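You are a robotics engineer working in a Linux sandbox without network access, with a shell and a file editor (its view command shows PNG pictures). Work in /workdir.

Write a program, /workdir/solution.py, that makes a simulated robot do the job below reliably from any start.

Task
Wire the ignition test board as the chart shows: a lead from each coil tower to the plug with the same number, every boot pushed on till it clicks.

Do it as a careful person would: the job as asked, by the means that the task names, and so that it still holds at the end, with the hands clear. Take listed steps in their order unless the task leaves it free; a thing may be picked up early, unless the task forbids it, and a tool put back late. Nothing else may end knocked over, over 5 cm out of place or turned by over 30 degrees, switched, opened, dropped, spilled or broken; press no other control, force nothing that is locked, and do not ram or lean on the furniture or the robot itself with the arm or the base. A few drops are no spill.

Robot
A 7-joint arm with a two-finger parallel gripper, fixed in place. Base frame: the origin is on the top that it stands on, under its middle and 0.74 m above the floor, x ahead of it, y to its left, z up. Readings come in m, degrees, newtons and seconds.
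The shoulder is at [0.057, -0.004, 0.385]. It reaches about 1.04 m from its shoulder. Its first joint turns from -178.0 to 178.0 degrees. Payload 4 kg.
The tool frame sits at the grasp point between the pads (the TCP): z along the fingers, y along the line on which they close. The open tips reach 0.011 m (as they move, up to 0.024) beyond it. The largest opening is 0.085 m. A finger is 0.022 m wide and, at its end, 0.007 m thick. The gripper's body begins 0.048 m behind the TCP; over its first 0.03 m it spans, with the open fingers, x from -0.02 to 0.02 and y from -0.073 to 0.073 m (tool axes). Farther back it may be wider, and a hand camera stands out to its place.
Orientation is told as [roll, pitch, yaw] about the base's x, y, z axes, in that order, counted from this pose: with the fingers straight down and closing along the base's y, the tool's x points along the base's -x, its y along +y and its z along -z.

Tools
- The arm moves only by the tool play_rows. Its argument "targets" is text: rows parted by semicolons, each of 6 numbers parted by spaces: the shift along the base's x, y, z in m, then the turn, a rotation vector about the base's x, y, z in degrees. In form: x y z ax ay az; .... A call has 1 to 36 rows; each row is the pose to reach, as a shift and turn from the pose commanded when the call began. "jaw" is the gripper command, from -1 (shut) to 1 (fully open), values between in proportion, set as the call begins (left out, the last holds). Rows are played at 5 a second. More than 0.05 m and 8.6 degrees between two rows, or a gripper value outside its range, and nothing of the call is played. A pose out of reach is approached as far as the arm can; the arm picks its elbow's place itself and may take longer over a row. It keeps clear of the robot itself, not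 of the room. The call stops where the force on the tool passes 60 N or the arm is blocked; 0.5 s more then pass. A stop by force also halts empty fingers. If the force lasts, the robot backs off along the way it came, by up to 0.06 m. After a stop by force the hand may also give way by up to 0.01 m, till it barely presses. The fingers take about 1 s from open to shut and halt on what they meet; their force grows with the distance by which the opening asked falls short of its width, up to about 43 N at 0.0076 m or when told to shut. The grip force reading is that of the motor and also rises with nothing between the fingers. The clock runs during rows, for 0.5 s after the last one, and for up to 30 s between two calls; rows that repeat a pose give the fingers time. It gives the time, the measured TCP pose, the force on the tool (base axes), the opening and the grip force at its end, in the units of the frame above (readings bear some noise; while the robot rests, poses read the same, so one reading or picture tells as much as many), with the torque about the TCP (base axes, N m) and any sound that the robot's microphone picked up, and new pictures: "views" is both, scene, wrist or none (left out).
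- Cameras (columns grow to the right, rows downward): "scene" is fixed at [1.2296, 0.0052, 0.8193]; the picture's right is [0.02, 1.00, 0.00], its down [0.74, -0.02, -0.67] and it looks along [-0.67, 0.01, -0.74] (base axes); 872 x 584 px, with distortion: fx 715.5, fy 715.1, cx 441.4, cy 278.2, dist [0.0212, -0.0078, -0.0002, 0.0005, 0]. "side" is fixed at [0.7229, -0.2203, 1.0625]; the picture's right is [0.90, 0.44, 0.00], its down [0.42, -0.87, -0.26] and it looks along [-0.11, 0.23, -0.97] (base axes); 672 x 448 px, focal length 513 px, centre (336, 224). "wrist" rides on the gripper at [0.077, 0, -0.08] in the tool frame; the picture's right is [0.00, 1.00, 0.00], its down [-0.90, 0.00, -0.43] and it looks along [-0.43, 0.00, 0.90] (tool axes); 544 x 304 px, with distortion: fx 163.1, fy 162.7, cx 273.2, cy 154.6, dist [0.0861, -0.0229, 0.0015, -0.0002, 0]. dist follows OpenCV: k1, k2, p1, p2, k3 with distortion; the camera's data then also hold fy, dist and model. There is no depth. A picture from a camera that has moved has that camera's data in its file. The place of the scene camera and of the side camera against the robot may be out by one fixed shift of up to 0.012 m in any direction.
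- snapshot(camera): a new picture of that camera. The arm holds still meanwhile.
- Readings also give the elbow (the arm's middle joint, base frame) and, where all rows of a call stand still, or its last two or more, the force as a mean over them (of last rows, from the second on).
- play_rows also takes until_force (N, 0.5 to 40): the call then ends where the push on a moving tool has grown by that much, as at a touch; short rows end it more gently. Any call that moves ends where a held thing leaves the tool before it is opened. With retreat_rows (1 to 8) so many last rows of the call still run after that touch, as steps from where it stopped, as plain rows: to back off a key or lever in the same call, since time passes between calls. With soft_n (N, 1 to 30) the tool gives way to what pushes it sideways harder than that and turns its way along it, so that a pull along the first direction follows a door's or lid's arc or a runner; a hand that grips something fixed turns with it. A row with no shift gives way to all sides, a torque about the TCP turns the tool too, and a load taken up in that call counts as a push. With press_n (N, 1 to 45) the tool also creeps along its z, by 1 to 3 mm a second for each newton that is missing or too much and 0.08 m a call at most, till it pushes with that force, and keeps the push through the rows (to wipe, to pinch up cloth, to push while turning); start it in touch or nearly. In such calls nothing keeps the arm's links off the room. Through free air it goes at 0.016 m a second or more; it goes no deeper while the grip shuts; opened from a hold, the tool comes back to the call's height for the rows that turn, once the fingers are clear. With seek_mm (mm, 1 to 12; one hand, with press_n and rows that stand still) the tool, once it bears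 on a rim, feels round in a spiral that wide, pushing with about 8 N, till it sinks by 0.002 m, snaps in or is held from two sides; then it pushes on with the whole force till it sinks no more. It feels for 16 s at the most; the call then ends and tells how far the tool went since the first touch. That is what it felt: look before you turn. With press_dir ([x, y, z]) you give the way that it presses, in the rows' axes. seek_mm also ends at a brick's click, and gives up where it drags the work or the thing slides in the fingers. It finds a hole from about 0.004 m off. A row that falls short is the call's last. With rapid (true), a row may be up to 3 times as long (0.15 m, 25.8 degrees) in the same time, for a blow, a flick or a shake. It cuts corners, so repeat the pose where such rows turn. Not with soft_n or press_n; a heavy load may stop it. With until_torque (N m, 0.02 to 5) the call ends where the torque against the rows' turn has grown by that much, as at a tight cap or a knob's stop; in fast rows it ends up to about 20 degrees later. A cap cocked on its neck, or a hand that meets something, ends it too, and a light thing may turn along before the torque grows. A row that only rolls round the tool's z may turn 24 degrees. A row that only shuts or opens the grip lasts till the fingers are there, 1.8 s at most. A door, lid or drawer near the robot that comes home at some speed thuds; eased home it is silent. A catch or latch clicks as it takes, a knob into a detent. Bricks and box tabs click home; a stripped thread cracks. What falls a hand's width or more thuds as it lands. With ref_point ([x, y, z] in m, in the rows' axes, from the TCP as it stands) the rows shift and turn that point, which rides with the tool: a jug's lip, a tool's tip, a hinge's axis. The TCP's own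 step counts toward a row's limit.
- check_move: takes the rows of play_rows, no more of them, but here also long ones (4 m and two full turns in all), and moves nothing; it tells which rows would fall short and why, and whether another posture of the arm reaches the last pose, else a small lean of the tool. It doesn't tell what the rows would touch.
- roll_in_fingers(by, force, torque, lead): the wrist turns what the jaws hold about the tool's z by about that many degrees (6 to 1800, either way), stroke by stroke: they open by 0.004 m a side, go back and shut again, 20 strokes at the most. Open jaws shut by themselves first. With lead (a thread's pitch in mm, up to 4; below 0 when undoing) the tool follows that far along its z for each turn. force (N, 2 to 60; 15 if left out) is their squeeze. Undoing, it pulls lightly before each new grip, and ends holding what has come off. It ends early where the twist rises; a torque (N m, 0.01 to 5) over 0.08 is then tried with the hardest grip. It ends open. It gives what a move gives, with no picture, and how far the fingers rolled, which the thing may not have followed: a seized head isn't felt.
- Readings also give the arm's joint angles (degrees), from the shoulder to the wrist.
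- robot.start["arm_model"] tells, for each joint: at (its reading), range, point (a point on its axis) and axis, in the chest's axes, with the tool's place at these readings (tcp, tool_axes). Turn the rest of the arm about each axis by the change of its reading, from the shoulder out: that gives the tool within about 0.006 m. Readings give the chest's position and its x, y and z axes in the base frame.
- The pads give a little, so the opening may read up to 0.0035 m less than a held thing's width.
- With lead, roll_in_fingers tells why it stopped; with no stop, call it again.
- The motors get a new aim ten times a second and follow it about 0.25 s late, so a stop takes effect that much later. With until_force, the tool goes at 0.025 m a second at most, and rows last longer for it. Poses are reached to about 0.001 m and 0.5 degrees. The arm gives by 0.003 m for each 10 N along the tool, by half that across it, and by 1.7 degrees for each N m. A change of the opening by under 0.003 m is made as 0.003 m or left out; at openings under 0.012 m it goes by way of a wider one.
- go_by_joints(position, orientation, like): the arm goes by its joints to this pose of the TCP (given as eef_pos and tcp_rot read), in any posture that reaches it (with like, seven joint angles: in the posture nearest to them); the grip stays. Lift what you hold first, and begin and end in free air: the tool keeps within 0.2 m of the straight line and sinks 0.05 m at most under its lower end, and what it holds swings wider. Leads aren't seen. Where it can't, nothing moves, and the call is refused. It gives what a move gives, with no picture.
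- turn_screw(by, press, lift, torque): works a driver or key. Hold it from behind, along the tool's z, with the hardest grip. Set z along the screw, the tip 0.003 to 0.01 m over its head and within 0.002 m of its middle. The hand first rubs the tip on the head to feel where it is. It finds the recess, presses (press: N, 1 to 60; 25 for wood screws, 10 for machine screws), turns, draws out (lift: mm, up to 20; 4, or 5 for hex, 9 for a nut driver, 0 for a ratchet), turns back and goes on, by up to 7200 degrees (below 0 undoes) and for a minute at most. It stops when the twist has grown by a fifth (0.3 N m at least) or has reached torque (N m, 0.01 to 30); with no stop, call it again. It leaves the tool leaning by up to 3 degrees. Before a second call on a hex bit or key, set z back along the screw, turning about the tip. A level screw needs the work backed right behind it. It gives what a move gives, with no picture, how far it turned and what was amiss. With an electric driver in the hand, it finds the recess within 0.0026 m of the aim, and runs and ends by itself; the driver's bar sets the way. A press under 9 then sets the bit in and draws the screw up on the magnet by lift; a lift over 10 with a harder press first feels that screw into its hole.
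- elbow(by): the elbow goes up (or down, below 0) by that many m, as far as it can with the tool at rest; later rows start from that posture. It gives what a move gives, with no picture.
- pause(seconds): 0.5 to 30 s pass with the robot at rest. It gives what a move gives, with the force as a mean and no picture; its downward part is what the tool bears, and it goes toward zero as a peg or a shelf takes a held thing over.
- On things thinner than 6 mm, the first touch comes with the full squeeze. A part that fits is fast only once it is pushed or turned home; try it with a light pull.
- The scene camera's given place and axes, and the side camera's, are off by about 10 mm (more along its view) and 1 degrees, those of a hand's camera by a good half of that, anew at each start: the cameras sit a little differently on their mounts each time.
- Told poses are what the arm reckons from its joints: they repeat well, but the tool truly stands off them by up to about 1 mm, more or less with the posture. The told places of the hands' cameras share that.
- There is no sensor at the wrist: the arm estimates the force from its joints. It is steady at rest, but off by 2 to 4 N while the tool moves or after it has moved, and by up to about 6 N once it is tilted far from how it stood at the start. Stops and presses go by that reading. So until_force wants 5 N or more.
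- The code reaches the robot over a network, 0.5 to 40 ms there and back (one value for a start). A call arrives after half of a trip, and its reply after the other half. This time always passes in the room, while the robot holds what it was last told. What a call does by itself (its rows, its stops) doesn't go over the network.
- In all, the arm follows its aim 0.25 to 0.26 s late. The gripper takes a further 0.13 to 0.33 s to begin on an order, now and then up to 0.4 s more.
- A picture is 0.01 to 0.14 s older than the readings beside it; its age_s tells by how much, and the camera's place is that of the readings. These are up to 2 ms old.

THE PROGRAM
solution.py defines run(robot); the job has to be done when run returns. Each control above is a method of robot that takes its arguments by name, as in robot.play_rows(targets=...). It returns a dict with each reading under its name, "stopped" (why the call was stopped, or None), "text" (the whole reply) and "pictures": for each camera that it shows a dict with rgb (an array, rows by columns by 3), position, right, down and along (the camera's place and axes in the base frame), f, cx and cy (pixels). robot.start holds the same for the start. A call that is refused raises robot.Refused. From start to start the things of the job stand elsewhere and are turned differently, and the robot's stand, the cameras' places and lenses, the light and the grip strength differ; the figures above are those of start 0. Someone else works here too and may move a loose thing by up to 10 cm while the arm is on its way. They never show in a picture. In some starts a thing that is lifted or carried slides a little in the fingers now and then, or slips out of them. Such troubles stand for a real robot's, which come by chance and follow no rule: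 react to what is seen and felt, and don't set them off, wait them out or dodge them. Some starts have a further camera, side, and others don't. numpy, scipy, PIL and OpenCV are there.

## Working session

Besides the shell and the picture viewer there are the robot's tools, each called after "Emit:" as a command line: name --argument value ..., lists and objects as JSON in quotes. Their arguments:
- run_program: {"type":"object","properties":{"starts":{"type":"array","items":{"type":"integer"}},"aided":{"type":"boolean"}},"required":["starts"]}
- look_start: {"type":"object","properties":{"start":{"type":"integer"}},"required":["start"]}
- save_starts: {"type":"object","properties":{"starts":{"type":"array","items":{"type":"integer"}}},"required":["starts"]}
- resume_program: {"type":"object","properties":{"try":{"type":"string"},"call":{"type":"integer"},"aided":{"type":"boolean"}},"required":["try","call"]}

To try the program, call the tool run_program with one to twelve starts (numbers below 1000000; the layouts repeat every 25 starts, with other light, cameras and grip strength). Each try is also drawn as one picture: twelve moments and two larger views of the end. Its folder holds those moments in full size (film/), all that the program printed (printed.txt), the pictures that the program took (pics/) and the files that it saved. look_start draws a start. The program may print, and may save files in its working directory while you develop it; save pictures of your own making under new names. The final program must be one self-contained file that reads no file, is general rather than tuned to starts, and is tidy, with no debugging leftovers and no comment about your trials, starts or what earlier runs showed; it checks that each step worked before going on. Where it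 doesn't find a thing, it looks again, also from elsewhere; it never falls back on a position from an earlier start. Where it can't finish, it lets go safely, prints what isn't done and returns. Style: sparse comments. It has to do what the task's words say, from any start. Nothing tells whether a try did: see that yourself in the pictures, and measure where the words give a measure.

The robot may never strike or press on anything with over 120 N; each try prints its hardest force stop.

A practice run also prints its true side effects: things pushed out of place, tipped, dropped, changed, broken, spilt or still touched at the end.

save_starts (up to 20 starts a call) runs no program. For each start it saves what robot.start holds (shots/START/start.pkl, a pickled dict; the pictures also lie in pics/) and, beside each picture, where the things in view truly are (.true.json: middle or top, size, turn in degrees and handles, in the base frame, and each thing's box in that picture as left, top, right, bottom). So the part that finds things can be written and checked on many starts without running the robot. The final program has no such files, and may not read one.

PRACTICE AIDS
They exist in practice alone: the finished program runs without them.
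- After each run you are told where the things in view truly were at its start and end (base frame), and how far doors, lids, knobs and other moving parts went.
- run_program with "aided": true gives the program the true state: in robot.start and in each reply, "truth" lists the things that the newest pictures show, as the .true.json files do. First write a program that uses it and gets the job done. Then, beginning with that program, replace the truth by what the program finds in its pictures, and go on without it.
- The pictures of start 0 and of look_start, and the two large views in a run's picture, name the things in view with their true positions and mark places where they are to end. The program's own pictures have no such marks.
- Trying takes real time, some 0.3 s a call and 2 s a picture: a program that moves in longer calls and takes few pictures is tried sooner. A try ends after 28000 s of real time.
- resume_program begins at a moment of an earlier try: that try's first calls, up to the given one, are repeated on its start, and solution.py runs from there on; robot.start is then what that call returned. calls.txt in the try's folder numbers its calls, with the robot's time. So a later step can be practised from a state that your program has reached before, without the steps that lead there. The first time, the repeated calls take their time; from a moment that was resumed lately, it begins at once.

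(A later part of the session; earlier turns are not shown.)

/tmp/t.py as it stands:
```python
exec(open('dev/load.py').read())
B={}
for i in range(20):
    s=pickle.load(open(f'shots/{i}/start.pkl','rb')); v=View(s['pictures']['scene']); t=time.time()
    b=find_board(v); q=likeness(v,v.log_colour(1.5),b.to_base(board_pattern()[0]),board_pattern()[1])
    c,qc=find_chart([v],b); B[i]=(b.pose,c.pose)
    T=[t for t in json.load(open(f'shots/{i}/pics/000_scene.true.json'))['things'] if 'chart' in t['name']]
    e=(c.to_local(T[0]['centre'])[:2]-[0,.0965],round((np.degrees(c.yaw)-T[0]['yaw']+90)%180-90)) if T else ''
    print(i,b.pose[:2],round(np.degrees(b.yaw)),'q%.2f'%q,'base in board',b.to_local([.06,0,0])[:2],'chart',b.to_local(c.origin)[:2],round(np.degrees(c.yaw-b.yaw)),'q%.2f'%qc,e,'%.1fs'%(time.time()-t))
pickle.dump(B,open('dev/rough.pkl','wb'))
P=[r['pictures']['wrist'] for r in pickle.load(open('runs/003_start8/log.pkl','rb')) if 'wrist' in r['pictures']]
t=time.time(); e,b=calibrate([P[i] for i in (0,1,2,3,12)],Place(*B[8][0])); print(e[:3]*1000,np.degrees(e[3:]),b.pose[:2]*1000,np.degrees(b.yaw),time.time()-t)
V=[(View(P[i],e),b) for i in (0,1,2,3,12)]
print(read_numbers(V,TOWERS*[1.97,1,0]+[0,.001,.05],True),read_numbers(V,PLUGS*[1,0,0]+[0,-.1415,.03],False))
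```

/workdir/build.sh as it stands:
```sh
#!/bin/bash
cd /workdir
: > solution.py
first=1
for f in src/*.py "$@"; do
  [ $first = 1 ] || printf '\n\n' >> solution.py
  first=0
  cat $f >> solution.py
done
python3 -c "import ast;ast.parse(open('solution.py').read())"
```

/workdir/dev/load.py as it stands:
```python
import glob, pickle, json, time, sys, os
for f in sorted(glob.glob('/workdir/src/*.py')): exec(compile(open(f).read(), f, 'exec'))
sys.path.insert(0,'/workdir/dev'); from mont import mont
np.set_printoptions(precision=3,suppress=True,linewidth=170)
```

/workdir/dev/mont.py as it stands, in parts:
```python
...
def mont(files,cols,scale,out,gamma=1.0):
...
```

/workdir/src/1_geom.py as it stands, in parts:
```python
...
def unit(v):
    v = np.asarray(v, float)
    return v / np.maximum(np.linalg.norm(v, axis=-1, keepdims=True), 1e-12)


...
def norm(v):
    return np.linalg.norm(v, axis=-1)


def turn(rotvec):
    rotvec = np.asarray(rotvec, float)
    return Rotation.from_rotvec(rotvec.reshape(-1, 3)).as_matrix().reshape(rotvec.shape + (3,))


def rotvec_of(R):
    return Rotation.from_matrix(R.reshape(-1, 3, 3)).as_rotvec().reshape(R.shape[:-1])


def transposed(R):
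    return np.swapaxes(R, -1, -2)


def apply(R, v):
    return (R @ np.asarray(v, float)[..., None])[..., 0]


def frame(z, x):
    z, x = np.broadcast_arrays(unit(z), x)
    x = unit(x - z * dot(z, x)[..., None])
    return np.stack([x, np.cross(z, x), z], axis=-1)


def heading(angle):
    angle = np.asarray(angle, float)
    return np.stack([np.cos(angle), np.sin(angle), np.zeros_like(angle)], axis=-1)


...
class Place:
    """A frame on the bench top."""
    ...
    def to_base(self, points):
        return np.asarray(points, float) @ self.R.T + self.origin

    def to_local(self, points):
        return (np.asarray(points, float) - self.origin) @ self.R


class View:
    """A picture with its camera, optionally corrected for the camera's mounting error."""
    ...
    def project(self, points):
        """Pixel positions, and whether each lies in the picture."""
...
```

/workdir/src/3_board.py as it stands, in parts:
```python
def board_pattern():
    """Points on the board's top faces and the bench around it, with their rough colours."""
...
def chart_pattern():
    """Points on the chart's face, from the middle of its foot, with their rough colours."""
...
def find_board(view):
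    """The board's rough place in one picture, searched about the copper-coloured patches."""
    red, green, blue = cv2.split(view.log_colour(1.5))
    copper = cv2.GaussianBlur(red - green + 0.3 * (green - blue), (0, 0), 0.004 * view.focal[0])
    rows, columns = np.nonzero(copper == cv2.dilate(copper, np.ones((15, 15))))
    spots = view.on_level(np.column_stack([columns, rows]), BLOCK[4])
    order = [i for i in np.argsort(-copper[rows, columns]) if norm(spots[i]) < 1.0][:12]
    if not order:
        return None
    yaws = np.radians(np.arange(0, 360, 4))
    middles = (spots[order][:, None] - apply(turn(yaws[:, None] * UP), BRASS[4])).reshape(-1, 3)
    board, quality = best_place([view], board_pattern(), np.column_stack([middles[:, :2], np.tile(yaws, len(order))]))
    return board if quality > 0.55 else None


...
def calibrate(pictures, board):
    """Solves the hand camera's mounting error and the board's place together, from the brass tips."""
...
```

```bash
cd /workdir; sed -i 's/return board if quality > 0.55 else None/return board if quality > 0.3 else None/' src/3_board.py; cat >> /tmp/t.py <<'E'
out=[]
for i in (1,3,7,9,17,13):
    s=pickle.load(open(f'shots/{i}/start.pkl','rb')); v=View(s['pictures']['scene']); im=v.rgb[...,::-1].copy()
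    for pl,pat in ((B[i][0],board_pattern()),(B[i][1],chart_pattern())):
        for u,c in zip(v.project(Place(*pl).to_base(pat[0]))[0],pat[1]):
            if np.exp(c[0])<80: cv2.circle(im,tuple(np.int32(u)),1,(0,255,0) if np.exp(c[2])<80 else (0,0,255),-1)
    out.append(im)
mont(out,3,.6,'view/a.png')
E
python3 /tmp/t.py
```

```text
0 [0.498 0.147] 45 q0.60 base in board [-0.412  0.208] chart [0.063 0.129] -12 q0.79  0.6s
1 [ 0.431 -0.158] 137 q0.68 base in board [0.379 0.139] chart [-0.252  0.036] 46 q0.56 (array([ 0.319, -0.155]), 46) 0.6s
2 [ 0.429 -0.176] 136 q0.62 base in board [0.387 0.131] chart [-0.127  0.158] 6 q0.77  0.6s
3 [0.374 0.154] 48 q0.56 base in board [-0.325  0.129] chart [-0.018  0.135] 2 q0.69 (array([ 0.044, -0.068]), 2) 0.6s
4 [0.479 0.127] 46 q0.72 base in board [-0.382  0.214] chart [-0.075  0.137] 8 q0.79 (array([ 0.035, -0.011]), 1) 0.6s
5 [0.234 0.357] 90 q0.78 base in board [-0.357  0.175] chart [0.098 0.135] 13 q0.81  0.5s
6 [ 0.49  -0.208] 136 q0.62 base in board [0.454 0.147] chart [0.04 0.09] -5 q0.77  0.5s
7 [ 0.499 -0.199] 135 q0.55 base in board [0.45  0.173] chart [0.064 0.162] -7 q0.57 (array([-0.01 ,  0.013]), 0) 0.6s
8 [ 0.412 -0.169] 134 q0.66 base in board [0.366 0.134] chart [-0.045  0.142] 16 q0.82 (array([-0.005, -0.035]), -1) 0.5s
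9 [0.421 0.222] 45 q0.67 base in board [-0.412  0.097] chart [-0.011  0.083] -1 q0.61 (array([-0.002, -0.01 ]), 0) 0.5s
10 [ 0.51  -0.261] 135 q0.65 base in board [0.503 0.135] chart [-0.094  0.131] 4 q0.70 (array([ 0.058, -0.041]), 1) 0.6s
11 [0.227 0.412] 91 q0.75 base in board [-0.408  0.175] chart [0.246 0.272] -14 q0.55 (array([-0.148, -0.211]), -16) 0.6s
12 [ 0.525 -0.208] 135 q0.70 base in board [0.477 0.18 ] chart [0.098 0.139] -9 q0.80  0.6s
13 [0.487 0.144] 46 q0.62 base in board [-0.401  0.206] chart [-0.069  0.156] 29 q0.46 (array([ 0.014, -0.018]), 12) 0.5s
14 [0.477 0.153] 45 q0.70 base in board [-0.401  0.19 ] chart [-0.083  0.102] -3 q0.71 (array([ 0.009, -0.019]), 1) 0.5s
15 [0.48  0.157] 45 q0.75 base in board [-0.409  0.183] chart [-0.039  0.14 ] 10 q0.81  0.5s
16 [ 0.471 -0.205] 135 q0.76 base in board [0.435 0.147] chart [-0.06   0.169] 9 q0.61 (array([-0.027, -0.002]), -1) 0.5s
17 [0.483 0.147] 46 q0.65 base in board [-0.401  0.2  ] chart [-0.052  0.141] 1 q0.80 (array([ 0.007, -0.009]), 0) 0.6s
18 [0.428 0.206] 45 q0.65 base in board [-0.404  0.118] chart [0.066 0.171] 3 q0.78  0.6s
19 [0.446 0.139] 48 q0.52 base in board [-0.362  0.192] chart [-0.079  0.165] 2 q0.67  0.5s
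[-1.728  1.262 20.982] [ 0.667  0.602 -0.159] [ 418.78  -146.414] 135.34479345441915 0.36578989028930664
((3, 1, 2, 4), np.float64(2.988269567489624)) ((1, 2, 3, 4), np.float64(1.5744829783216119))
```

View /workdir/view/a.png

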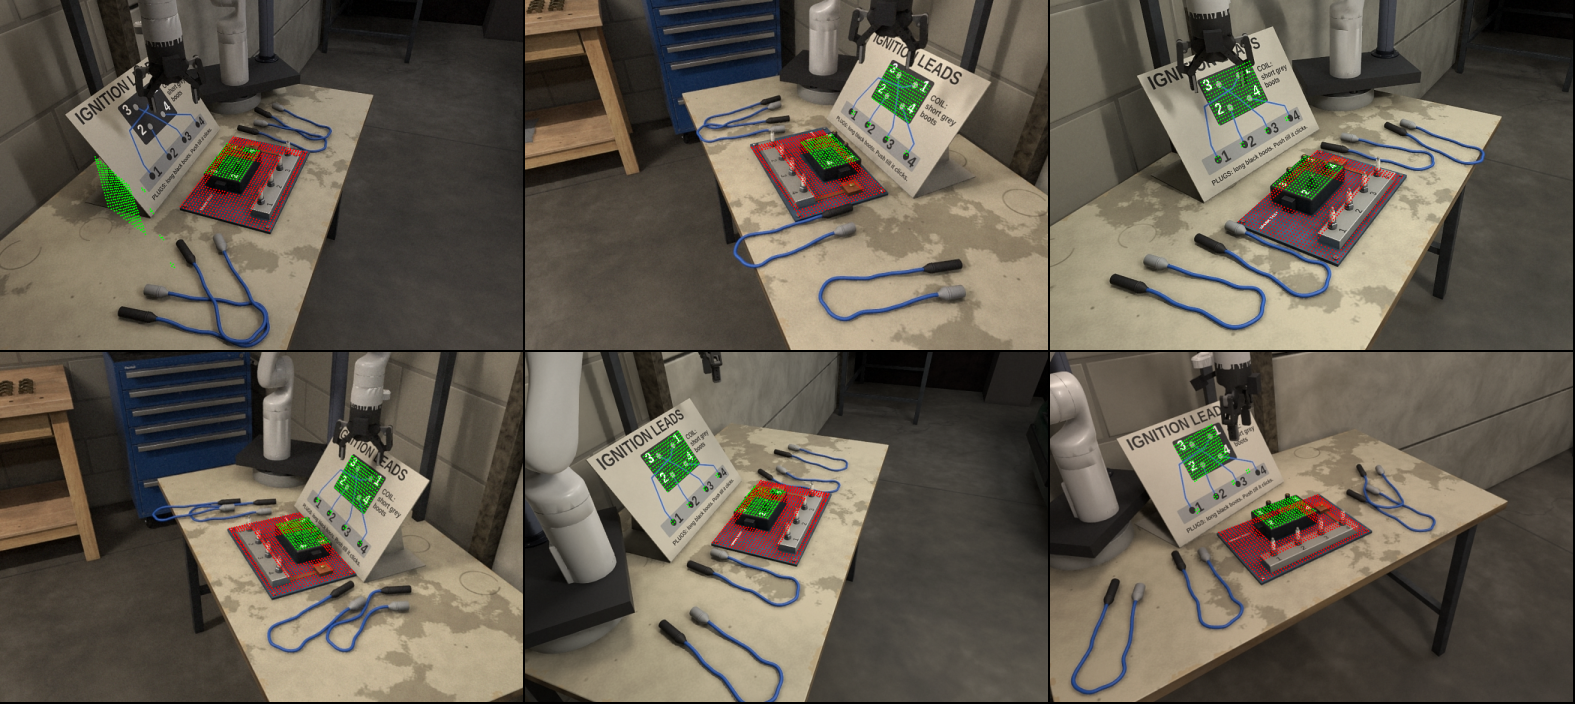

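```bash
cd /workdir
cat > src/2_arm.py <<'E'
CAMERA_AT = np.array([0.077, 0.0, -0.08])
CAMERA_AXES = np.column_stack([[0, 1, 0], unit([-0.9028, 0, -0.43]), unit([-0.43, 0, 0.9028])])
PAD_HALF_WIDTH = 0.011
FULL_OPENING = 0.085


def tip_reach(opening):
    return np.sqrt(0.0575 ** 2 - (opening / 2 - 0.0057) ** 2) - 0.033


def hand_spheres(opening):
    """Spheres (x, y, z, radius) in the tool frame that cover the hand and wrist."""
    side, tip = opening / 2, tip_reach(opening)
    joint = tip - 0.0445
    crank = np.array([0.058 + 0.1 * side, -0.062 - 0.5 * side])
    knuckle = np.array([side + 0.025, joint - 0.007])
    finger = [(x, side + 0.0035, tip - back, 0.0042) for x in (-0.008, 0.008) for back in (0.003, 0.012, 0.022, 0.032)]
    finger += [(0, side + 0.0035, tip - 0.003, 0.0042), (0, *(crank + knuckle) / 2, 0.012), (0, *crank, 0.013),
               (0, 0.04, -0.08, 0.016)]
    for x in (-1, 1):
        finger += [(0.01 * x, side + 0.011, joint, 0.01), (0.005 * x, *knuckle, 0.01),
                   (0.012 * x, 0.7 * side + 0.01, 0.7 * joint - 0.023, 0.009)]
    finger = np.array(finger)
    body = [(0, y, -0.066, 0.02) for y in (-0.018, 0, 0.018)]
    body += [(0, 0, -0.103, 0.04), (0, 0, -0.135, 0.042), (-0.041, 0, -0.087, 0.025), (-0.041, 0, -0.11, 0.025),
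             (0.08, 0, -0.088, 0.022), (0.055, 0, -0.108, 0.014), (0.058, 0.023, -0.155, 0.027),
             (0.058, -0.023, -0.155, 0.027)]
    body += [(0, 0, z, 0.048) for z in (-0.175, -0.22, -0.265, -0.309)]
    return np.vstack([finger, finger * [1, -1, 1, 1], body])


def spheres_at(spheres, position, R):
    return spheres[:, :3] @ transposed(R) + position[..., None, :]


def zyz(R):
    return np.stack([np.arctan2(R[..., 1, 2], R[..., 0, 2]), np.arccos(np.clip(R[..., 2, 2], -1, 1)),
                     np.arctan2(R[..., 2, 1], -R[..., 2, 0])], axis=-1)


def wrapped(angle):
    return (angle + np.pi) % (2 * np.pi) - np.pi


class Kinematics:
    LINK_RADIUS = 0.05

    def __init__(self, start):
        model = start["arm_model"]
        axes, origin = np.array(start["chest axes"]).T, np.array(start["chest position"])
        self.at = np.radians(model["at"])
        self.low, self.high = np.radians(model["range"]).T
        self.points = np.array(model["point"]) @ axes.T + origin
        self.axes = unit(np.array(model["axis"]) @ axes.T)
        self.tcp = axes @ model["tcp"] + origin
        self.tool = frame(axes @ model["tool_axes"][2], axes @ model["tool_axes"][0])
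        self.cross = np.array([np.cross(np.eye(3), axis) for axis in self.axes])
        tcp, self.tool_at_zero, points, _ = self.forward(np.zeros(7))
        self.shoulder = np.r_[points[0, :2], points[1, 2]]
        self.upper, self.lower, self.hand = np.diff([points[1, 2], points[3, 2], points[5, 2], tcp[2]])

    def forward(self, q):
        """Tool position and axes, and each joint's point and axis."""
        angle = (q - self.at)[..., None, None]
        steps = np.eye(3) + np.sin(angle) * self.cross + (1 - np.cos(angle)) * (self.cross @ self.cross)
        R, shift = np.broadcast_to(np.eye(3), q.shape[:-1] + (3, 3)), 0
        points, axes = [], []
        for i in range(7):
            points.append(R @ self.points[i] + shift)
            axes.append(R @ self.axes[i])
            R = R @ steps[..., i, :, :]
            shift = points[-1] - R @ self.points[i]
        return R @ self.tcp + shift, R @ self.tool, np.stack(points, -2), np.stack(axes, -2)

    def follow(self, q, position, R, rounds=3):
        """The postures nearest to q that reach the poses, and what is left of the error."""
        for step in range(rounds + 1):
            tcp, tool, points, axes = self.forward(q)
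            error = np.concatenate([position - tcp, 0.3 * rotvec_of(R @ transposed(tool))], -1)
            if step == rounds:
                return q, norm(error)
            J = np.concatenate([np.cross(axes, tcp[..., None, :] - points), 0.3 * axes], -1)
            J_inverse = J @ np.linalg.inv(transposed(J) @ J + 1e-4 * np.eye(6))
            inward = 0.15 * (np.maximum(self.low + 0.2 - q, 0) - np.maximum(q - self.high + 0.2, 0))
            change = inward + apply(J_inverse, error - apply(transposed(J), inward))
            change /= np.maximum(1, np.abs(change).max(-1, keepdims=True) / 0.25)
            q = np.clip(q + change, self.low + 0.02, self.high - 0.02)

    def postures(self, position, R):
        """Postures for each pose over a range of elbow places, with their strain; infinite where out of reach."""
        swing = np.radians([0, -12, 12, -25, 25, -40, 40, -55, 55])
        reach = position - self.hand * R[..., 2] - self.shoulder
        length = norm(reach)
        a, b = self.upper, self.lower
        bend = np.arccos(np.clip((length ** 2 - a * a - b * b) / (2 * a * b), -1, 1))
        lean = np.arccos(reach[..., 2] / length) - np.arctan2(b * np.sin(bend), a + b * np.cos(bend))
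        sideways = np.array([0.0, 1.0, 0.0])
        upper = turn(np.arctan2(reach[..., 1], reach[..., 0])[..., None] * UP) @ turn(lean[..., None] * sideways)
        upper = turn(swing[:, None] * unit(reach)[..., None, :]) @ upper[..., None, :, :]
        lower = upper @ turn(bend[..., None] * sideways)[..., None, :, :]
        shoulder = zyz(upper)
        wrist = zyz(transposed(lower) @ (R @ self.tool_at_zero.T)[..., None, :, :])
        bends = np.broadcast_to(bend[..., None, None], shoulder.shape[:-1] + (1,))

        def other(angles):
            return wrapped(angles * [1, -1, 1] + [np.pi, 0, np.pi])

        shoulder = np.where(np.abs(shoulder[..., 2:]) > 2.0, other(shoulder), shoulder) * [1, 1, -1]
        q = np.concatenate([np.concatenate([shoulder, bends, w * [-1, 1, -1]], -1) for w in (wrist, other(wrist))], -2)
        return q, self.strain(q) + 0.4 * np.tile(swing, 2) ** 2

    def strain(self, q):
        """Grows toward the joint limits and the stretched arm."""
        room = np.minimum(q - self.low, self.high - q)
        room[..., 3] = np.minimum(q[..., 3] - 0.2, room[..., 3])
        cost = (np.maximum(0.45 - room, 0) ** 2).sum(-1) * 6 + 0.1 * q[..., 2] ** 2 + 0.03 * q[..., 4] ** 2
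        return np.where(room.min(-1) > 0.06, cost, np.inf)

    def link_points(self, q):
        points = self.forward(q)[2]
        share = np.array([0.0, 0.2, 0.4, 0.6, 0.8])[:, None]
        elbow = points[..., 3:4, :]
        return np.concatenate([elbow + share * (points[..., 5:6, :] - elbow),
                               elbow + share[1:3] * (points[..., 1:2, :] - elbow)], -2)


def straight(poses, step=0.03, angle=6.0):
    """Positions and axes in even steps through the given poses, without the first."""
    positions, axes = [], []
    for (p0, R0), (p1, R1) in zip(poses, poses[1:]):
        rotvec = rotvec_of(R1 @ R0.T)
        count = int(max(1, np.ceil(norm(p1 - p0) / step), np.ceil(np.degrees(norm(rotvec)) / angle)))
        share = np.arange(1, count + 1)[:, None] / count
        positions.append(p0 + share * (p1 - p0))
        axes.append(turn(share * rotvec) @ R0)
    return np.concatenate(positions), np.concatenate(axes)


class Arm:
    """Moves the robot and keeps track of the commanded pose."""

    def __init__(self, robot):
        self.robot = robot
        self.kin = Kinematics(robot.start)
        self.clicks = 0
        self.note(robot.start)
        self.aim = self.position, self.R

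    def note(self, reply):
        self.position = np.array(reply["eef_pos"])
        self.R = Rotation.from_euler("xyz", reply["tcp_rot"], degrees=True).as_matrix() @ TOOL_DOWN
        self.q = np.radians(reply["joint angles"])
        self.force = np.array(reply["contact_force"])
        self.opening = reply["grip_width"]
        heard = " ".join(line for line in reply["text"].splitlines() if line.startswith("heard"))
        self.clicks += "snap" in heard or "click" in heard

    def play(self, positions, axes, **options):
        """Plays the poses as rows; False where the arm was stopped or fell short."""
        for first in range(0, len(positions), 36):
            p, R = positions[first:first + 36], axes[first:first + 36]
            rows = np.hstack([p - self.aim[0], np.degrees(rotvec_of(R @ self.aim[1].T))])
            reply = self.robot.play_rows(targets=";".join(" ".join(f"{v:.5f}" for v in row) for row in rows), **options)
            self.note(reply)
            short = "out of reach" in reply["text"]
            if reply["stopped"] or short or "press_n" in options or "left the" in reply["text"]:
                self.aim = self.position, self.R
                if reply["stopped"] or short:
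                    return False
            else:
                self.aim = p[-1], R[-1]
        return True

    def move(self, position, R=None, step=0.03, angle=6.0, **options):
        return self.play(*straight([self.aim, (position, self.aim[1] if R is None else R)], step, angle), **options)

    def wait(self, rows, **options):
        return self.play(np.tile(self.aim[0], (rows, 1)), np.tile(self.aim[1], (rows, 1, 1)), **options)

    def set_opening(self, opening):
        self.wait(6, jaw=float(2 * opening / FULL_OPENING - 1))

    def by_joints(self, q):
        position, R = self.kin.forward(q)[:2]
        angles = Rotation.from_matrix(R @ TOOL_DOWN).as_euler("xyz", degrees=True)
        try:
            reply = self.robot.go_by_joints(position=position.tolist(), orientation=angles.tolist(),
                                            like=np.degrees(q).tolist())
        except self.robot.Refused:
            return False
        self.note(reply)
        self.aim = (self.position, self.R) if reply["stopped"] else (position, R)
        return not reply["stopped"]

    def to_posture(self, q):
        """Goes straight through joint space: by rows where the arm will stay on that line, else by its joints."""
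        line = np.linspace(self.q, q, 200)
        positions, axes = self.kin.forward(line)[:2]
        effort = np.maximum(norm(np.diff(positions, axis=0)) / 0.04,
                            np.degrees(norm(rotvec_of(axes[1:] @ transposed(axes[:-1])))) / 7)
        effort = np.r_[0, np.cumsum(effort)]
        marks = np.searchsorted(effort, np.linspace(0, effort[-1], int(effort[-1]) + 2)[1:] - 1e-9)
        tracked, by_rows = self.q, True
        for i in marks:
            tracked, error = self.kin.follow(tracked, positions[i], axes[i])
            by_rows &= error < 0.003 and np.abs(tracked - line[i]).max() < 0.5
        if by_rows:
            self.play(*straight([self.aim] + list(zip(positions[marks], axes[marks])), 0.048, 8.4))
            if np.abs(self.q - q).max() < 0.5 and norm(self.position - positions[-1]) < 0.005:
                return True
        return self.by_joints(q)

    def snapshot(self, camera):
        return self.robot.snapshot(camera=camera)["pictures"][camera]
E
cat > src/4_world.py <<'E'
def box_distance(points, box, bottom=-1.0):
    x0, x1, y0, y1, top = box
    low, high = np.array([x0, y0, bottom]), np.array([x1, y1, top])
    out = np.maximum(low - points, points - high)
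    return norm(np.maximum(out, 0)) + np.minimum(out.max(-1), 0)


def post_distance(points, centre, radius, top):
    aside = np.hypot(points[..., 0] - centre[0], points[..., 1] - centre[1]) - radius
    above = points[..., 2] - top
    return np.hypot(np.maximum(aside, 0), np.maximum(above, 0)) + np.minimum(np.maximum(aside, above), 0)


def segment_distance(points, a, b):
    share = np.clip(dot(points - a, b - a) / dot(b - a, b - a), 0, 1)
    return norm(points - a - share[..., None] * (b - a))


class World:
    """What the hand has to keep clear of."""

    def __init__(self, board):
        self.board = board
        self.chart = None
        self.boots = []
        self.cable = None

    def board_distance(self, points):
        local = self.board.to_local(points)
        distance = box_distance(local, PLATE[:4] + (0.08,))
        near = distance < 0.05
        p = local[near]
        parts = [box_distance(p, box) for box in (PLATE, RAIL, COIL, COIL_EARS, BLOCK)]
        nearest = np.column_stack([np.abs(np.abs(p[:, 0]) - 0.07), p[:, 1:]])
        parts += [post_distance(nearest, (0.035, PLUGS[0, 1]), *size) for size in ((0.0095, 0.046), (0.0053, 0.079))]
        parts += [post_distance(np.abs(p), TOWERS[1], *size) for size in ((0.0115, 0.057), (0.007, 0.078))]
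        distance[near] = np.min(parts, axis=0)
        return distance

    def room_distance(self, points):
        """Distance from the chart, the wall behind it and the robot's own stand."""
        if self.chart is None:
            chart = box_distance(self.board.to_local(points), (-0.36, 0.36, 0.1, 0.5, 0.28))
        else:
            p = self.chart.to_local(points)
            face = p[..., 2] * np.sin(CHART_LEAN) - p[..., 1] * np.cos(CHART_LEAN)
            box = box_distance(p, (-CHART_HALF_WIDTH, CHART_HALF_WIDTH, 0, CHART_DEPTH, CHART_HEIGHT))
            chart = np.maximum(face, box) - 0.006
        wall = 0.36 - self.board.to_local(points)[..., 1]
        return np.min([chart, wall, box_distance(points, (-0.1, 0.125, -0.125, 0.21, 0.105), 0.06),
                       post_distance(points, (0, 0), 0.1, 0.07), post_distance(points, (0.06, 0), 0.055, 0.45),
                       post_distance(points, (-0.055, 0.17), 0.04, 2.0)], axis=0)

    def gaps(self, points, radii, without=None):
        """Least gap of each set of spheres to the bench, the hard things on it, the boots, and the cables."""
        bench = (points[..., 2] - radii).min(-1)
        hard = (np.minimum(self.board_distance(points), self.room_distance(points) - 0.004) - radii).min(-1)
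        boots = np.full(bench.shape, 1.0)
        for boot in self.boots:
            if boot is not without:
                boots = np.minimum(boots, (boot.distance(points) - radii).min(-1))
        cable = np.full(bench.shape, 1.0)
        if self.cable is not None:
            cable = (self.cable.query(points, distance_upper_bound=0.09)[0] - radii).min(-1) - CABLE_RADIUS
        return bench, hard, boots, cable


CABLE_RADIUS = 0.0035


def free_gap(world, kin, q, opening):
    """Least gap between the whole arm and anything else, for each posture."""
    spheres = hand_spheres(opening)
    points = np.concatenate([spheres_at(spheres, *kin.forward(q)[:2]), kin.link_points(q)], -2)
    radii = np.r_[spheres[:, 3], np.full(points.shape[-2] - len(spheres), kin.LINK_RADIUS)]
    return np.min(world.gaps(points, radii), axis=0)


def route(world, arm, goal, margin=0.035):
    """Postures to go through in free air, the goal last; None where no way is found."""
    kin = arm.kin

    def clear(a, b):
        line = np.linspace(a, b, int(np.abs(a - b).max() / 0.04) + 3)
        gap = free_gap(world, kin, line, arm.opening)
        gone = norm(line - a), norm(line - b)
        needed = np.minimum(gap[0] + 0.06 * gone[0], gap[-1] + 0.06 * gone[1]) - 0.004
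        return np.all(gap >= np.minimum(needed, margin))

    def raised(q, height):
        position, R = kin.forward(q)[:2]
        tilt = np.cross(R[:, 2], -UP)
        return kin.follow(q, np.r_[position[:2], max(height, position[2])], turn(0.5 * tilt) @ R, 12)[0]

    ways = [[]]
    for height in (0.3, 0.38, 0.46):
        start, end = raised(arm.q, height), raised(goal, height)
        ways += [[raised((arm.q + goal) / 2, height)], [start], [end], [start, end],
                 [start, raised((start + end) / 2, height + 0.05), end]]
    random = np.random.default_rng(0)
    for _ in range(80):
        middle = np.clip((arm.q + goal) / 2 + random.normal(0, 0.5, 7), kin.low + 0.2, kin.high - 0.2)
        ways.append([[middle], [start, middle], [start, middle, end]][random.integers(3)])
    for way in ways:
        stops = [arm.q] + way + [goal]
        if all(clear(a, b) for a, b in zip(stops, stops[1:])):
            return stops[1:]
    return None


def travel(world, arm, goal):
    for _ in range(2):
        stops = route(world, arm, goal)
        if stops is None:
            return False
        if all(arm.to_posture(q) for q in stops):
            return True
    return False


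def viewing_posture(world, arm, eye, target, side=None, margin=0.04):
    """A posture that puts the hand camera near the eye point, facing the target; None where there is none."""
    along = unit(target - eye)
    rolls = np.radians(np.arange(0, 360, 20))
    axes = frame(along, heading(rolls) + 1e-3 * UP) @ CAMERA_AXES.T
    backs = np.array([0, 0.04, 0.08, -0.05, -0.1])
    positions = eye - axes @ CAMERA_AT - backs[:, None, None] * along
    axes = np.broadcast_to(axes, positions.shape + (3,))
    q, cost = arm.kin.postures(positions, axes)
    cost = cost + 8 * np.abs(backs)[:, None, None] + 0.35 * norm(q - arm.q)
    if side is not None:
        cost += 3 * (1 - dot(unit(axes[..., 0] * [1, 1, 0]), side))[..., None]
    order = np.argsort(cost, axis=None)[:150]
    q = q.reshape(-1, 7)[order[np.isfinite(cost.ravel()[order])]]
    if len(q):
        free = free_gap(world, arm.kin, q, arm.opening) > margin
        if free.any():
            return q[free.argmax()]
    return None
E
cat > dev/e5.py <<'E'
def run(robot):
    import pickle, time
    arm = Arm(robot); t0=time.time()
    board = find_board(View(robot.start['pictures']['scene'])); world = World(board)
    arm.move(arm.aim[0]*[1,1,0]+0.37*UP, jaw=1.0)
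    def look(eye, target, side=None):
        b=world.board
        q = viewing_posture(world, arm, b.to_base(eye), b.to_base(target), side)
        if q is None: print('no posture', eye); return None
        ok = travel(world, arm, q)
        print(eye, ok, np.degrees(q).round(), np.degrees(arm.q-q).round(), round(time.time()-t0))
        return arm.snapshot('wrist')
    out = np.arctan2(*(board.origin-arm.kin.shoulder)[1::-1])
    front = np.sign(np.cross(heading(out), -board.R[:,1])[2]); far=np.sign(heading(out)@board.R[:,0])
    P=[]
    for eye,target,ang in [((0.06*far,-0.06,0.33),(0.02,-0.03,0),-30), ((0.14*far,-0.06,0.27),(0.03,-0.03,0),10), ((0.04,-0.07,0.25),(0.04,-0.01,0),50),
                           ((0.03,-0.15,0.24),(0.03,0.0,0),90), ((-0.12*far,-0.11,0.26),(0.02,0,0),130)]:
        P.append(look(eye,target,heading(out+front*np.radians(ang))))
    res = calibrate([p for p in P if p], board); print(res and (res[0], res[1].pose, np.degrees(res[1].yaw)))
    if res: world.board = res[1]
    S=[]
    for x,y,z,tx,ty in [(-.3,-.28,.36,-.3,-.08),(-.33,-.03,.40,-.36,-.1),(0,-.34,.38,0,-.02),(.3,-.3,.36,.34,-.08),(.36,-.04,.36,.42,-.1),(.5,-.15,.33,.46,-.08)]:
        S.append(look((x*far,y,z),(tx*far,ty,0),-board.R[:,1]))
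    r=robot.snapshot(camera='scene')
    pickle.dump(dict(start=robot.start,P=P,S=S,scene=r['pictures']['scene'],rough=board.pose),open('log.pkl','wb'))
    print('real',time.time()-t0)
E
./build.sh dev/e5.py; cat > /tmp/t.py <<'E'
exec(open('dev/load.py').read())
s=pickle.load(open('shots/8/start.pkl','rb')); k=Kinematics(s)
p=np.array([[.45,-.13,.1],[.3,.2,.3]]); R=turn(np.array([[0,.6,0],[.2,.1,1]]))@TOOL_DOWN
q,c=k.postures(p,R); print(c); f=k.forward(q); print(norm(f[0]-p[:,None]).max(),norm(rotvec_of(f[1]@transposed(R)[:,None])).max()); print(np.degrees(q[0,:4]))
L=pickle.load(open('runs/005_start8/log.pkl','rb')); out=[]
for i in (0,4,18):
    r=[x for x in L if 'scene' in x['pictures']][i//2]
    v=View(r['pictures']['scene']); im=cv2.resize(v.rgb[...,::-1],None,fx=2,fy=2); im=(255*(im/255.)**.6).astype('uint8')
    pp,RR=[x for x in L if 'side' in x['pictures']][i//2]['tcp']; S=hand_spheres(.016); P=spheres_at(S,pp,RR); uv=v.project(P)[0]*2
    for u,w,rr in zip(uv,P,S[:,3]): cv2.circle(im,tuple(np.int32(u)),int(2*rr*v.focal[0]/((w-v.position)@v.R[:,2])),(0,255,0),1)
    c=np.int32(uv[-8]); out.append(im[max(c[1]-250,0):c[1]+250,c[0]-250:c[0]+250])
mont(out,3,1,'view/a.png')
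E
python3 /tmp/t.py
```

```text
[[0.873 0.338   inf 0.128   inf 0.259 0.622 0.484 0.599   inf   inf 0.565 0.83  0.317 0.49  0.431 0.653 0.65 ]
 [0.002 0.075 0.189 0.22    inf 0.418   inf 0.656 0.809 0.836 0.401   inf 0.409 1.234 0.578 0.729 0.795 0.83 ]]
0.01816239418234678 0.00015344165648824347
[[ -12.963   61.081   -0.      76.713    7.503   76.014 -171.067]
 [  -5.82    61.832   13.624   76.713   -3.149   75.692 -162.346]
 [ -20.106   61.832  -13.624   76.713   17.937   77.881 -179.54 ]
 [   1.358   64.263   27.941   76.713  -14.574   77.107 -153.029]]
```

Emit:
run_program --starts '[0,1,5,12]'

```text
start 0: the program ran to its end; ended at 34 s after 22 calls; force stops 0; side effects: none; picture: runs/006_start0/film.png
truly, at the start (base frame, m): ignition lead middle [0.303, -0.158, 0.005]; long plug boot middle [0.155, -0.14, 0.009], turned 74.0 degrees; short coil boot middle [0.185, -0.086, 0.011], turned 74.0 degrees; ignition lead middle [0.5, -0.133, 0.005]; long plug boot middle [0.352, -0.119, 0.009], turned 77.0 degrees; short coil boot middle [0.379, -0.063, 0.011], turned 77.0 degrees; ignition lead middle [0.738, 0.195, 0.005]; long plug boot middle [0.612, 0.28, 0.009], turned 41.0 degrees; short coil boot middle [0.666, 0.31, 0.011], turned 42.0 degrees; ignition lead middle [0.869, 0.303, 0.005]; long plug boot middle [0.73, 0.363, 0.009], turned 55.0 degrees; short coil boot middle [0.776, 0.405, 0.011], turned 55.0 degrees
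truly, at the end (base frame, m): ignition lead middle [0.303, -0.158, 0.005]; long plug boot middle [0.155, -0.14, 0.009], turned 74.0 degrees; short coil boot middle [0.185, -0.086, 0.011], turned 74.0 degrees; ignition lead middle [0.5, -0.133, 0.005]; long plug boot middle [0.352, -0.119, 0.009], turned 77.0 degrees; short coil boot middle [0.379, -0.063, 0.011], turned 77.0 degrees; ignition lead middle [0.738, 0.195, 0.005]; long plug boot middle [0.612, 0.28, 0.009], turned 41.0 degrees; short coil boot middle [0.666, 0.31, 0.011], turned 42.0 degrees; ignition lead middle [0.869, 0.303, 0.005]; long plug boot middle [0.73, 0.363, 0.009], turned 55.0 degrees; short coil boot middle [0.776, 0.405, 0.011], turned 55.0 degrees; wiring chart middle [0.401, 0.355, 0.133], turned 33.0 degrees
(np.float64(0.06), -0.06, 0.33) True [ -7.  30. -23. 109.   7.  27.  11.] [-15.   6. -23.  -1.  28.   5. -25.] 10
(np.float64(0.14), -0.06, 0.27) True [ 13.  44. -17.  87.  25.  51. -29.] [ -7.   3. -13.  -1.  11.   5.  -8.] 12
(0.04, -0.07, 0.25) True [  2.  33. -22. 112.  32.  24. -59.] [-1.  0. -2.  0.  2.  0. -3.] 14
(0.03, -0.15, 0.24) True [  6.  53. -15.  71.  10.  70. -85.] [-1.  0. -1. -0.  1.  0. -1.] 18
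(np.float64(-0.12), -0.11, 0.26) True [  2.  36.  -0. 100. -13.  48. -99.] [ -8.   1. -12.  -0.  10.  -1.  -8.] 21
(array([-0.00234857, -0.0067586 , -0.00364342,  0.01170838, -0.0005799 ,
        0.00935026]), array([0.48990928, 0.1455359 , 0.78947944]), np.float64(45.2338399797422))
(np.float64(-0.3), -0.28, 0.36) True [-29.  25.  -0.  99.   1.  61. -20.] [-17.   2. -24.  -1.  11.   2. -11.] 26
(np.float64(-0.33), -0.03, 0.4) True [  32.  -12.   -0.  137.   38.   69. -120.] [-0.  0.  0. -0. -0. -0.  0.] 32
(np.float64(0.0), -0.34, 0.38) True [-14.  53. -14.  42.  -2.  95. -31.] [ 4. -1. 11. -0. -9.  1.  4.] 36
(np.float64(0.3), -0.3, 0.36) True [  7.  76.  -0.  18. -27.  75.  -2.] [ -1.   1. -12.  -2.  12.   0.  -2.] 39
(np.float64(0.36), -0.04, 0.36) True [ 35.  65. -27.  32.  61.  74. -87.] [ 0. -0.  1.  0. -1. -0.  0.] 47
no posture (np.float64(0.5), -0.15, 0.33)
real 48.515610456466675

start 1: the program ran to its end; ended at 33 s after 22 calls; force stops 0; side effects: none; picture: runs/006_start1/film.png
truly, at the start (base frame, m): ignition lead middle [0.808, -0.329, 0.005]; long plug boot middle [0.742, -0.464, 0.009], turned 143.0 degrees; short coil boot middle [0.707, -0.421, 0.011], turned 144.0 degrees; ignition lead middle [0.781, -0.294, 0.01]; long plug boot middle [0.635, -0.341, 0.01], turned 99.0 degrees; short coil boot middle [0.644, -0.265, 0.011], turned 89.0 degrees; ignition lead middle [0.336, 0.088, 0.007]; long plug boot middle [0.235, -0.027, 0.009], turned 129.0 degrees; short coil boot middle [0.22, 0.024, 0.012], turned 133.0 degrees; ignition lead middle [0.284, 0.143, 0.007]; long plug boot middle [0.156, 0.06, 0.009], turned 112.0 degrees; short coil boot middle [0.15, 0.121, 0.011], turned 112.0 degrees; wiring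 chart middle [0.268, -0.316, 0.133], turned 137.0 degrees
truly, at the end (base frame, m): ignition lead middle [0.808, -0.329, 0.005]; long plug boot middle [0.742, -0.464, 0.009], turned 143.0 degrees; short coil boot middle [0.707, -0.421, 0.011], turned 144.0 degrees; ignition lead middle [0.781, -0.294, 0.01]; long plug boot middle [0.635, -0.341, 0.01], turned 99.0 degrees; short coil boot middle [0.644, -0.265, 0.011], turned 89.0 degrees; ignition lead middle [0.336, 0.088, 0.007]; long plug boot middle [0.235, -0.027, 0.009], turned 129.0 degrees; short coil boot middle [0.22, 0.024, 0.012], turned 133.0 degrees; ignition lead middle [0.284, 0.143, 0.007]; long plug boot middle [0.156, 0.06, 0.009], turned 112.0 degrees; short coil boot middle [0.15, 0.121, 0.011], turned 112.0 degrees
(np.float64(-0.06), -0.06, 0.33) True [ -2.  31.  -0. 104.  24.  51. -80.] [-3.  0. -5. -0.  3.  1. -3.] 6
(np.float64(-0.14), -0.06, 0.27) True [-33.  41. -18.  91.  10.  57. -19.] [-4.  1. -7.  0.  6.  1. -5.] 9
(0.04, -0.07, 0.25) True [-49.  20. -34. 126.   9.  26.  42.] [-12.   5. -17.  -0.  18.   3. -19.] 13
(0.03, -0.15, 0.24) True [-24.  41. -18.  99.  17.  54.  62.] [-16.   8. -28.  -1.  22.   9. -19.] 15
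(np.float64(0.12), -0.11, 0.26) True [-35.  38. -41. 111.  37.  54.  77.] [ -8.   7. -16.  -0.  11.   8. -10.] 18
(array([-0.00193301, -0.00823111, -0.00363371,  0.00561881, -0.01132479,
       -0.00825739]), array([ 0.42040108, -0.14661343,  2.35884423]), np.float64(135.15181916645525))
(np.float64(0.3), -0.28, 0.36) True [  9.  20. -32. 110.  11.  57.   2.] [-13.   5. -20.  -0.  10.   3. -11.] 23
(np.float64(0.33), -0.03, 0.4) True [-24.  -2.  -0. 136. -30.  69. 152.] [-9.  0. -9. -0. -0.  0.  1.] 32
(np.float64(-0.0), -0.34, 0.38) True [ 7. 44. -0. 58.  8. 91. 40.] [ 2.  0.  4. -0. -3.  0.  2.] 37
(np.float64(-0.3), -0.3, 0.36) True [-8. 64. -0. 26. 18. 81. 26.] [  2.  -0.  13.   0. -12.  -1.   3.] 41
(np.float64(-0.36), -0.04, 0.36) True [-56.  57. -29.  53. -11.  56.  79.] [  3.  -2.  10.   0. -10.   1.   5.] 45
no posture (np.float64(-0.5), -0.15, 0.33)
real 46.63330674171448

start 5: the program ran to its end; ended at 29 s after 22 calls; force stops 0; side effects: none; picture: runs/006_start5/film.png
truly, at the start (base frame, m): ignition lead middle [0.37, -0.11, 0.005]; long plug boot middle [0.225, -0.067, 0.009], turned 62.0 degrees; short coil boot middle [0.265, -0.021, 0.011], turned 62.0 degrees; ignition lead middle [0.357, 0.082, 0.005]; long plug boot middle [0.208, 0.058, 0.009], turned 88.0 degrees; short coil boot middle [0.224, 0.117, 0.011], turned 88.0 degrees; ignition lead middle [0.478, 0.573, 0.005]; long plug boot middle [0.327, 0.581, 0.009], turned 75.0 degrees; short coil boot middle [0.355, 0.636, 0.011], turned 75.0 degrees; ignition lead middle [0.361, 0.61, 0.009]; long plug boot middle [0.216, 0.575, 0.009], turned 91.0 degrees; short coil boot middle [0.228, 0.635, 0.011], turned 91.0 degrees
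truly, at the end (base frame, m): ignition lead middle [0.37, -0.11, 0.005]; long plug boot middle [0.225, -0.067, 0.009], turned 62.0 degrees; short coil boot middle [0.265, -0.021, 0.011], turned 62.0 degrees; ignition lead middle [0.357, 0.082, 0.005]; long plug boot middle [0.208, 0.058, 0.009], turned 88.0 degrees; short coil boot middle [0.224, 0.117, 0.011], turned 88.0 degrees; ignition lead middle [0.478, 0.573, 0.005]; long plug boot middle [0.327, 0.581, 0.009], turned 75.0 degrees; short coil boot middle [0.355, 0.636, 0.011], turned 75.0 degrees; ignition lead middle [0.361, 0.61, 0.009]; long plug boot middle [0.216, 0.575, 0.009], turned 91.0 degrees; short coil boot middle [0.228, 0.635, 0.011], turned 91.0 degrees; wiring chart middle [0.018, 0.43, 0.133], turned 103.0 degrees
(np.float64(0.06), -0.06, 0.33) True [ 27.  31. -23. 109. -16.  40.  74.] [ -7.   2. -11.  -0.  10.  -1.  -9.] 5
(np.float64(0.14), -0.06, 0.27) True [ 65.  36.  -0. 101.   2.  40.   5.] [-1.  0. -2. -0.  1.  0. -1.] 8
(0.04, -0.07, 0.25) True [ 64.  26.  -0. 122.  10.  16. -45.] [  8.   0.  10.   0. -18.   0.  17.] 12
(0.03, -0.15, 0.24) True [ 67.  48.  16.  84. -14.  64. -70.] [ 5.  1.  9.  0. -6.  2.  5.] 15
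(np.float64(-0.12), -0.11, 0.26) True [ 60.  33.  21. 110. -29.  49. -85.] [ 6.  1.  9.  0. -6.  3.  6.] 19
(array([-0.00055706,  0.00096904, -0.01158078, -0.00296562, -0.00394162,
       -0.00978478]), array([0.24418928, 0.34911458, 1.57187185]), np.float64(90.06162268217395))
(np.float64(-0.3), -0.28, 0.36) True [ 31.  24.  28. 104.  -8.  59.  -8.] [ 0. -0.  1.  0. -0. -0.  1.] 24
(np.float64(-0.33), -0.03, 0.4) True [  77.  -20.   -0.  141.   36.   74. -122.] [-11.   0.  -7.  -0.  -1.  -3.   4.] 28
(np.float64(0.0), -0.34, 0.38) True [ 26.  46. -16.  57.  -0.  89. -32.] [ 6. -1. 15. -0. -9.  1.  6.] 32
(np.float64(0.3), -0.3, 0.36) True [ 53.  66.  -0.  27. -16.  79. -30.] [-1.  0. -5. -1.  5.  0. -1.] 37
(np.float64(0.36), -0.04, 0.36) True [  77.   57.  -29.   52.   64.   72. -102.] [ 1. -0.  3. -0. -3. -1.  1.] 43
no posture (np.float64(0.5), -0.15, 0.33)
real 45.56061840057373

start 12: the program ran to its end; ended at 31 s after 21 calls; force stops 0; side effects: none; picture: runs/006_start12/film.png
truly, at the start (base frame, m): ignition lead middle [0.779, -0.401, 0.01]; long plug boot middle [0.78, -0.538, 0.013], turned 13.0 degrees; short coil boot middle [0.752, -0.534, 0.011], turned -19.0 degrees; ignition lead middle [0.749, -0.375, 0.009]; long plug boot middle [0.616, -0.443, 0.01], turned 105.0 degrees; short coil boot middle [0.611, -0.385, 0.012], turned 107.0 degrees; ignition lead middle [0.392, 0.047, 0.005]; long plug boot middle [0.339, -0.095, 0.009], turned 148.0 degrees; short coil boot middle [0.295, -0.052, 0.011], turned 148.0 degrees; ignition lead middle [0.297, 0.189, 0.005]; long plug boot middle [0.239, 0.05, 0.009], turned 146.0 degrees; short coil boot middle [0.197, 0.095, 0.011], turned 146.0 degrees
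truly, at the end (base frame, m): ignition lead middle [0.779, -0.401, 0.01]; long plug boot middle [0.78, -0.538, 0.013], turned 13.0 degrees; short coil boot middle [0.752, -0.534, 0.011], turned -19.0 degrees; ignition lead middle [0.749, -0.375, 0.009]; long plug boot middle [0.616, -0.443, 0.01], turned 105.0 degrees; short coil boot middle [0.611, -0.385, 0.012], turned 107.0 degrees; ignition lead middle [0.392, 0.047, 0.005]; long plug boot middle [0.339, -0.095, 0.009], turned 148.0 degrees; short coil boot middle [0.295, -0.052, 0.011], turned 148.0 degrees; ignition lead middle [0.297, 0.189, 0.005]; long plug boot middle [0.239, 0.05, 0.009], turned 146.0 degrees; short coil boot middle [0.197, 0.095, 0.011], turned 146.0 degrees
(np.float64(-0.06), -0.06, 0.33) True [  1.  37.  19.  92.   1.  46. -34.] [ 16.   5.  27.   1. -25.   3.  21.] 9
(np.float64(-0.14), -0.06, 0.27) True [-22.  53.  15.  64. -22.  73.  23.] [ 4.  1.  9.  0. -7.  2.  4.] 13
(0.04, -0.07, 0.25) True [-20.  34.  -0. 120.  -7.  10.  39.] [-0.  0. -0.  0.  1. -0. -1.] 19
(0.03, -0.15, 0.24) True [-13.  45.  -0.  85.   6.  54.  58.] [-2.  0. -4. -0.  3.  0. -2.] 22
(np.float64(0.12), -0.11, 0.26) True [-21.  43. -17.  88.  21.  59. 100.] [-0.  0. -1.  0.  1.  0. -1.] 26
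(array([ 0.00437627, -0.00520571, -0.00362232,  0.00206473, -0.00955308,
        0.00039683]), array([ 0.4908971 , -0.21791031,  2.3563998 ]), np.float64(135.01176322812333))
(np.float64(0.3), -0.28, 0.36) True [ 20.  21.  -0. 105.  -0.  58.  29.] [ -8.   1. -12.  -0.   5.  -0.  -5.] 30
(np.float64(0.33), -0.03, 0.4) True [-19. -15.  27. 137. -31.  67. 109.] [-8.  1. -6. -0. -1.  2.  3.] 35
(np.float64(-0.0), -0.34, 0.38) True [ 8. 51. 14. 45.  3. 91. 37.] [ 1.  0.  2. -0. -2.  0.  1.] 40
no posture (np.float64(-0.3), -0.3, 0.36)
(np.float64(-0.36), -0.04, 0.36) True [-43.  64.  -0.  33. -33.  60.  64.] [-0. -0. -2.  1.  2. -1. -1.] 44
no posture (np.float64(-0.5), -0.15, 0.33)
real 46.347306966781616
```

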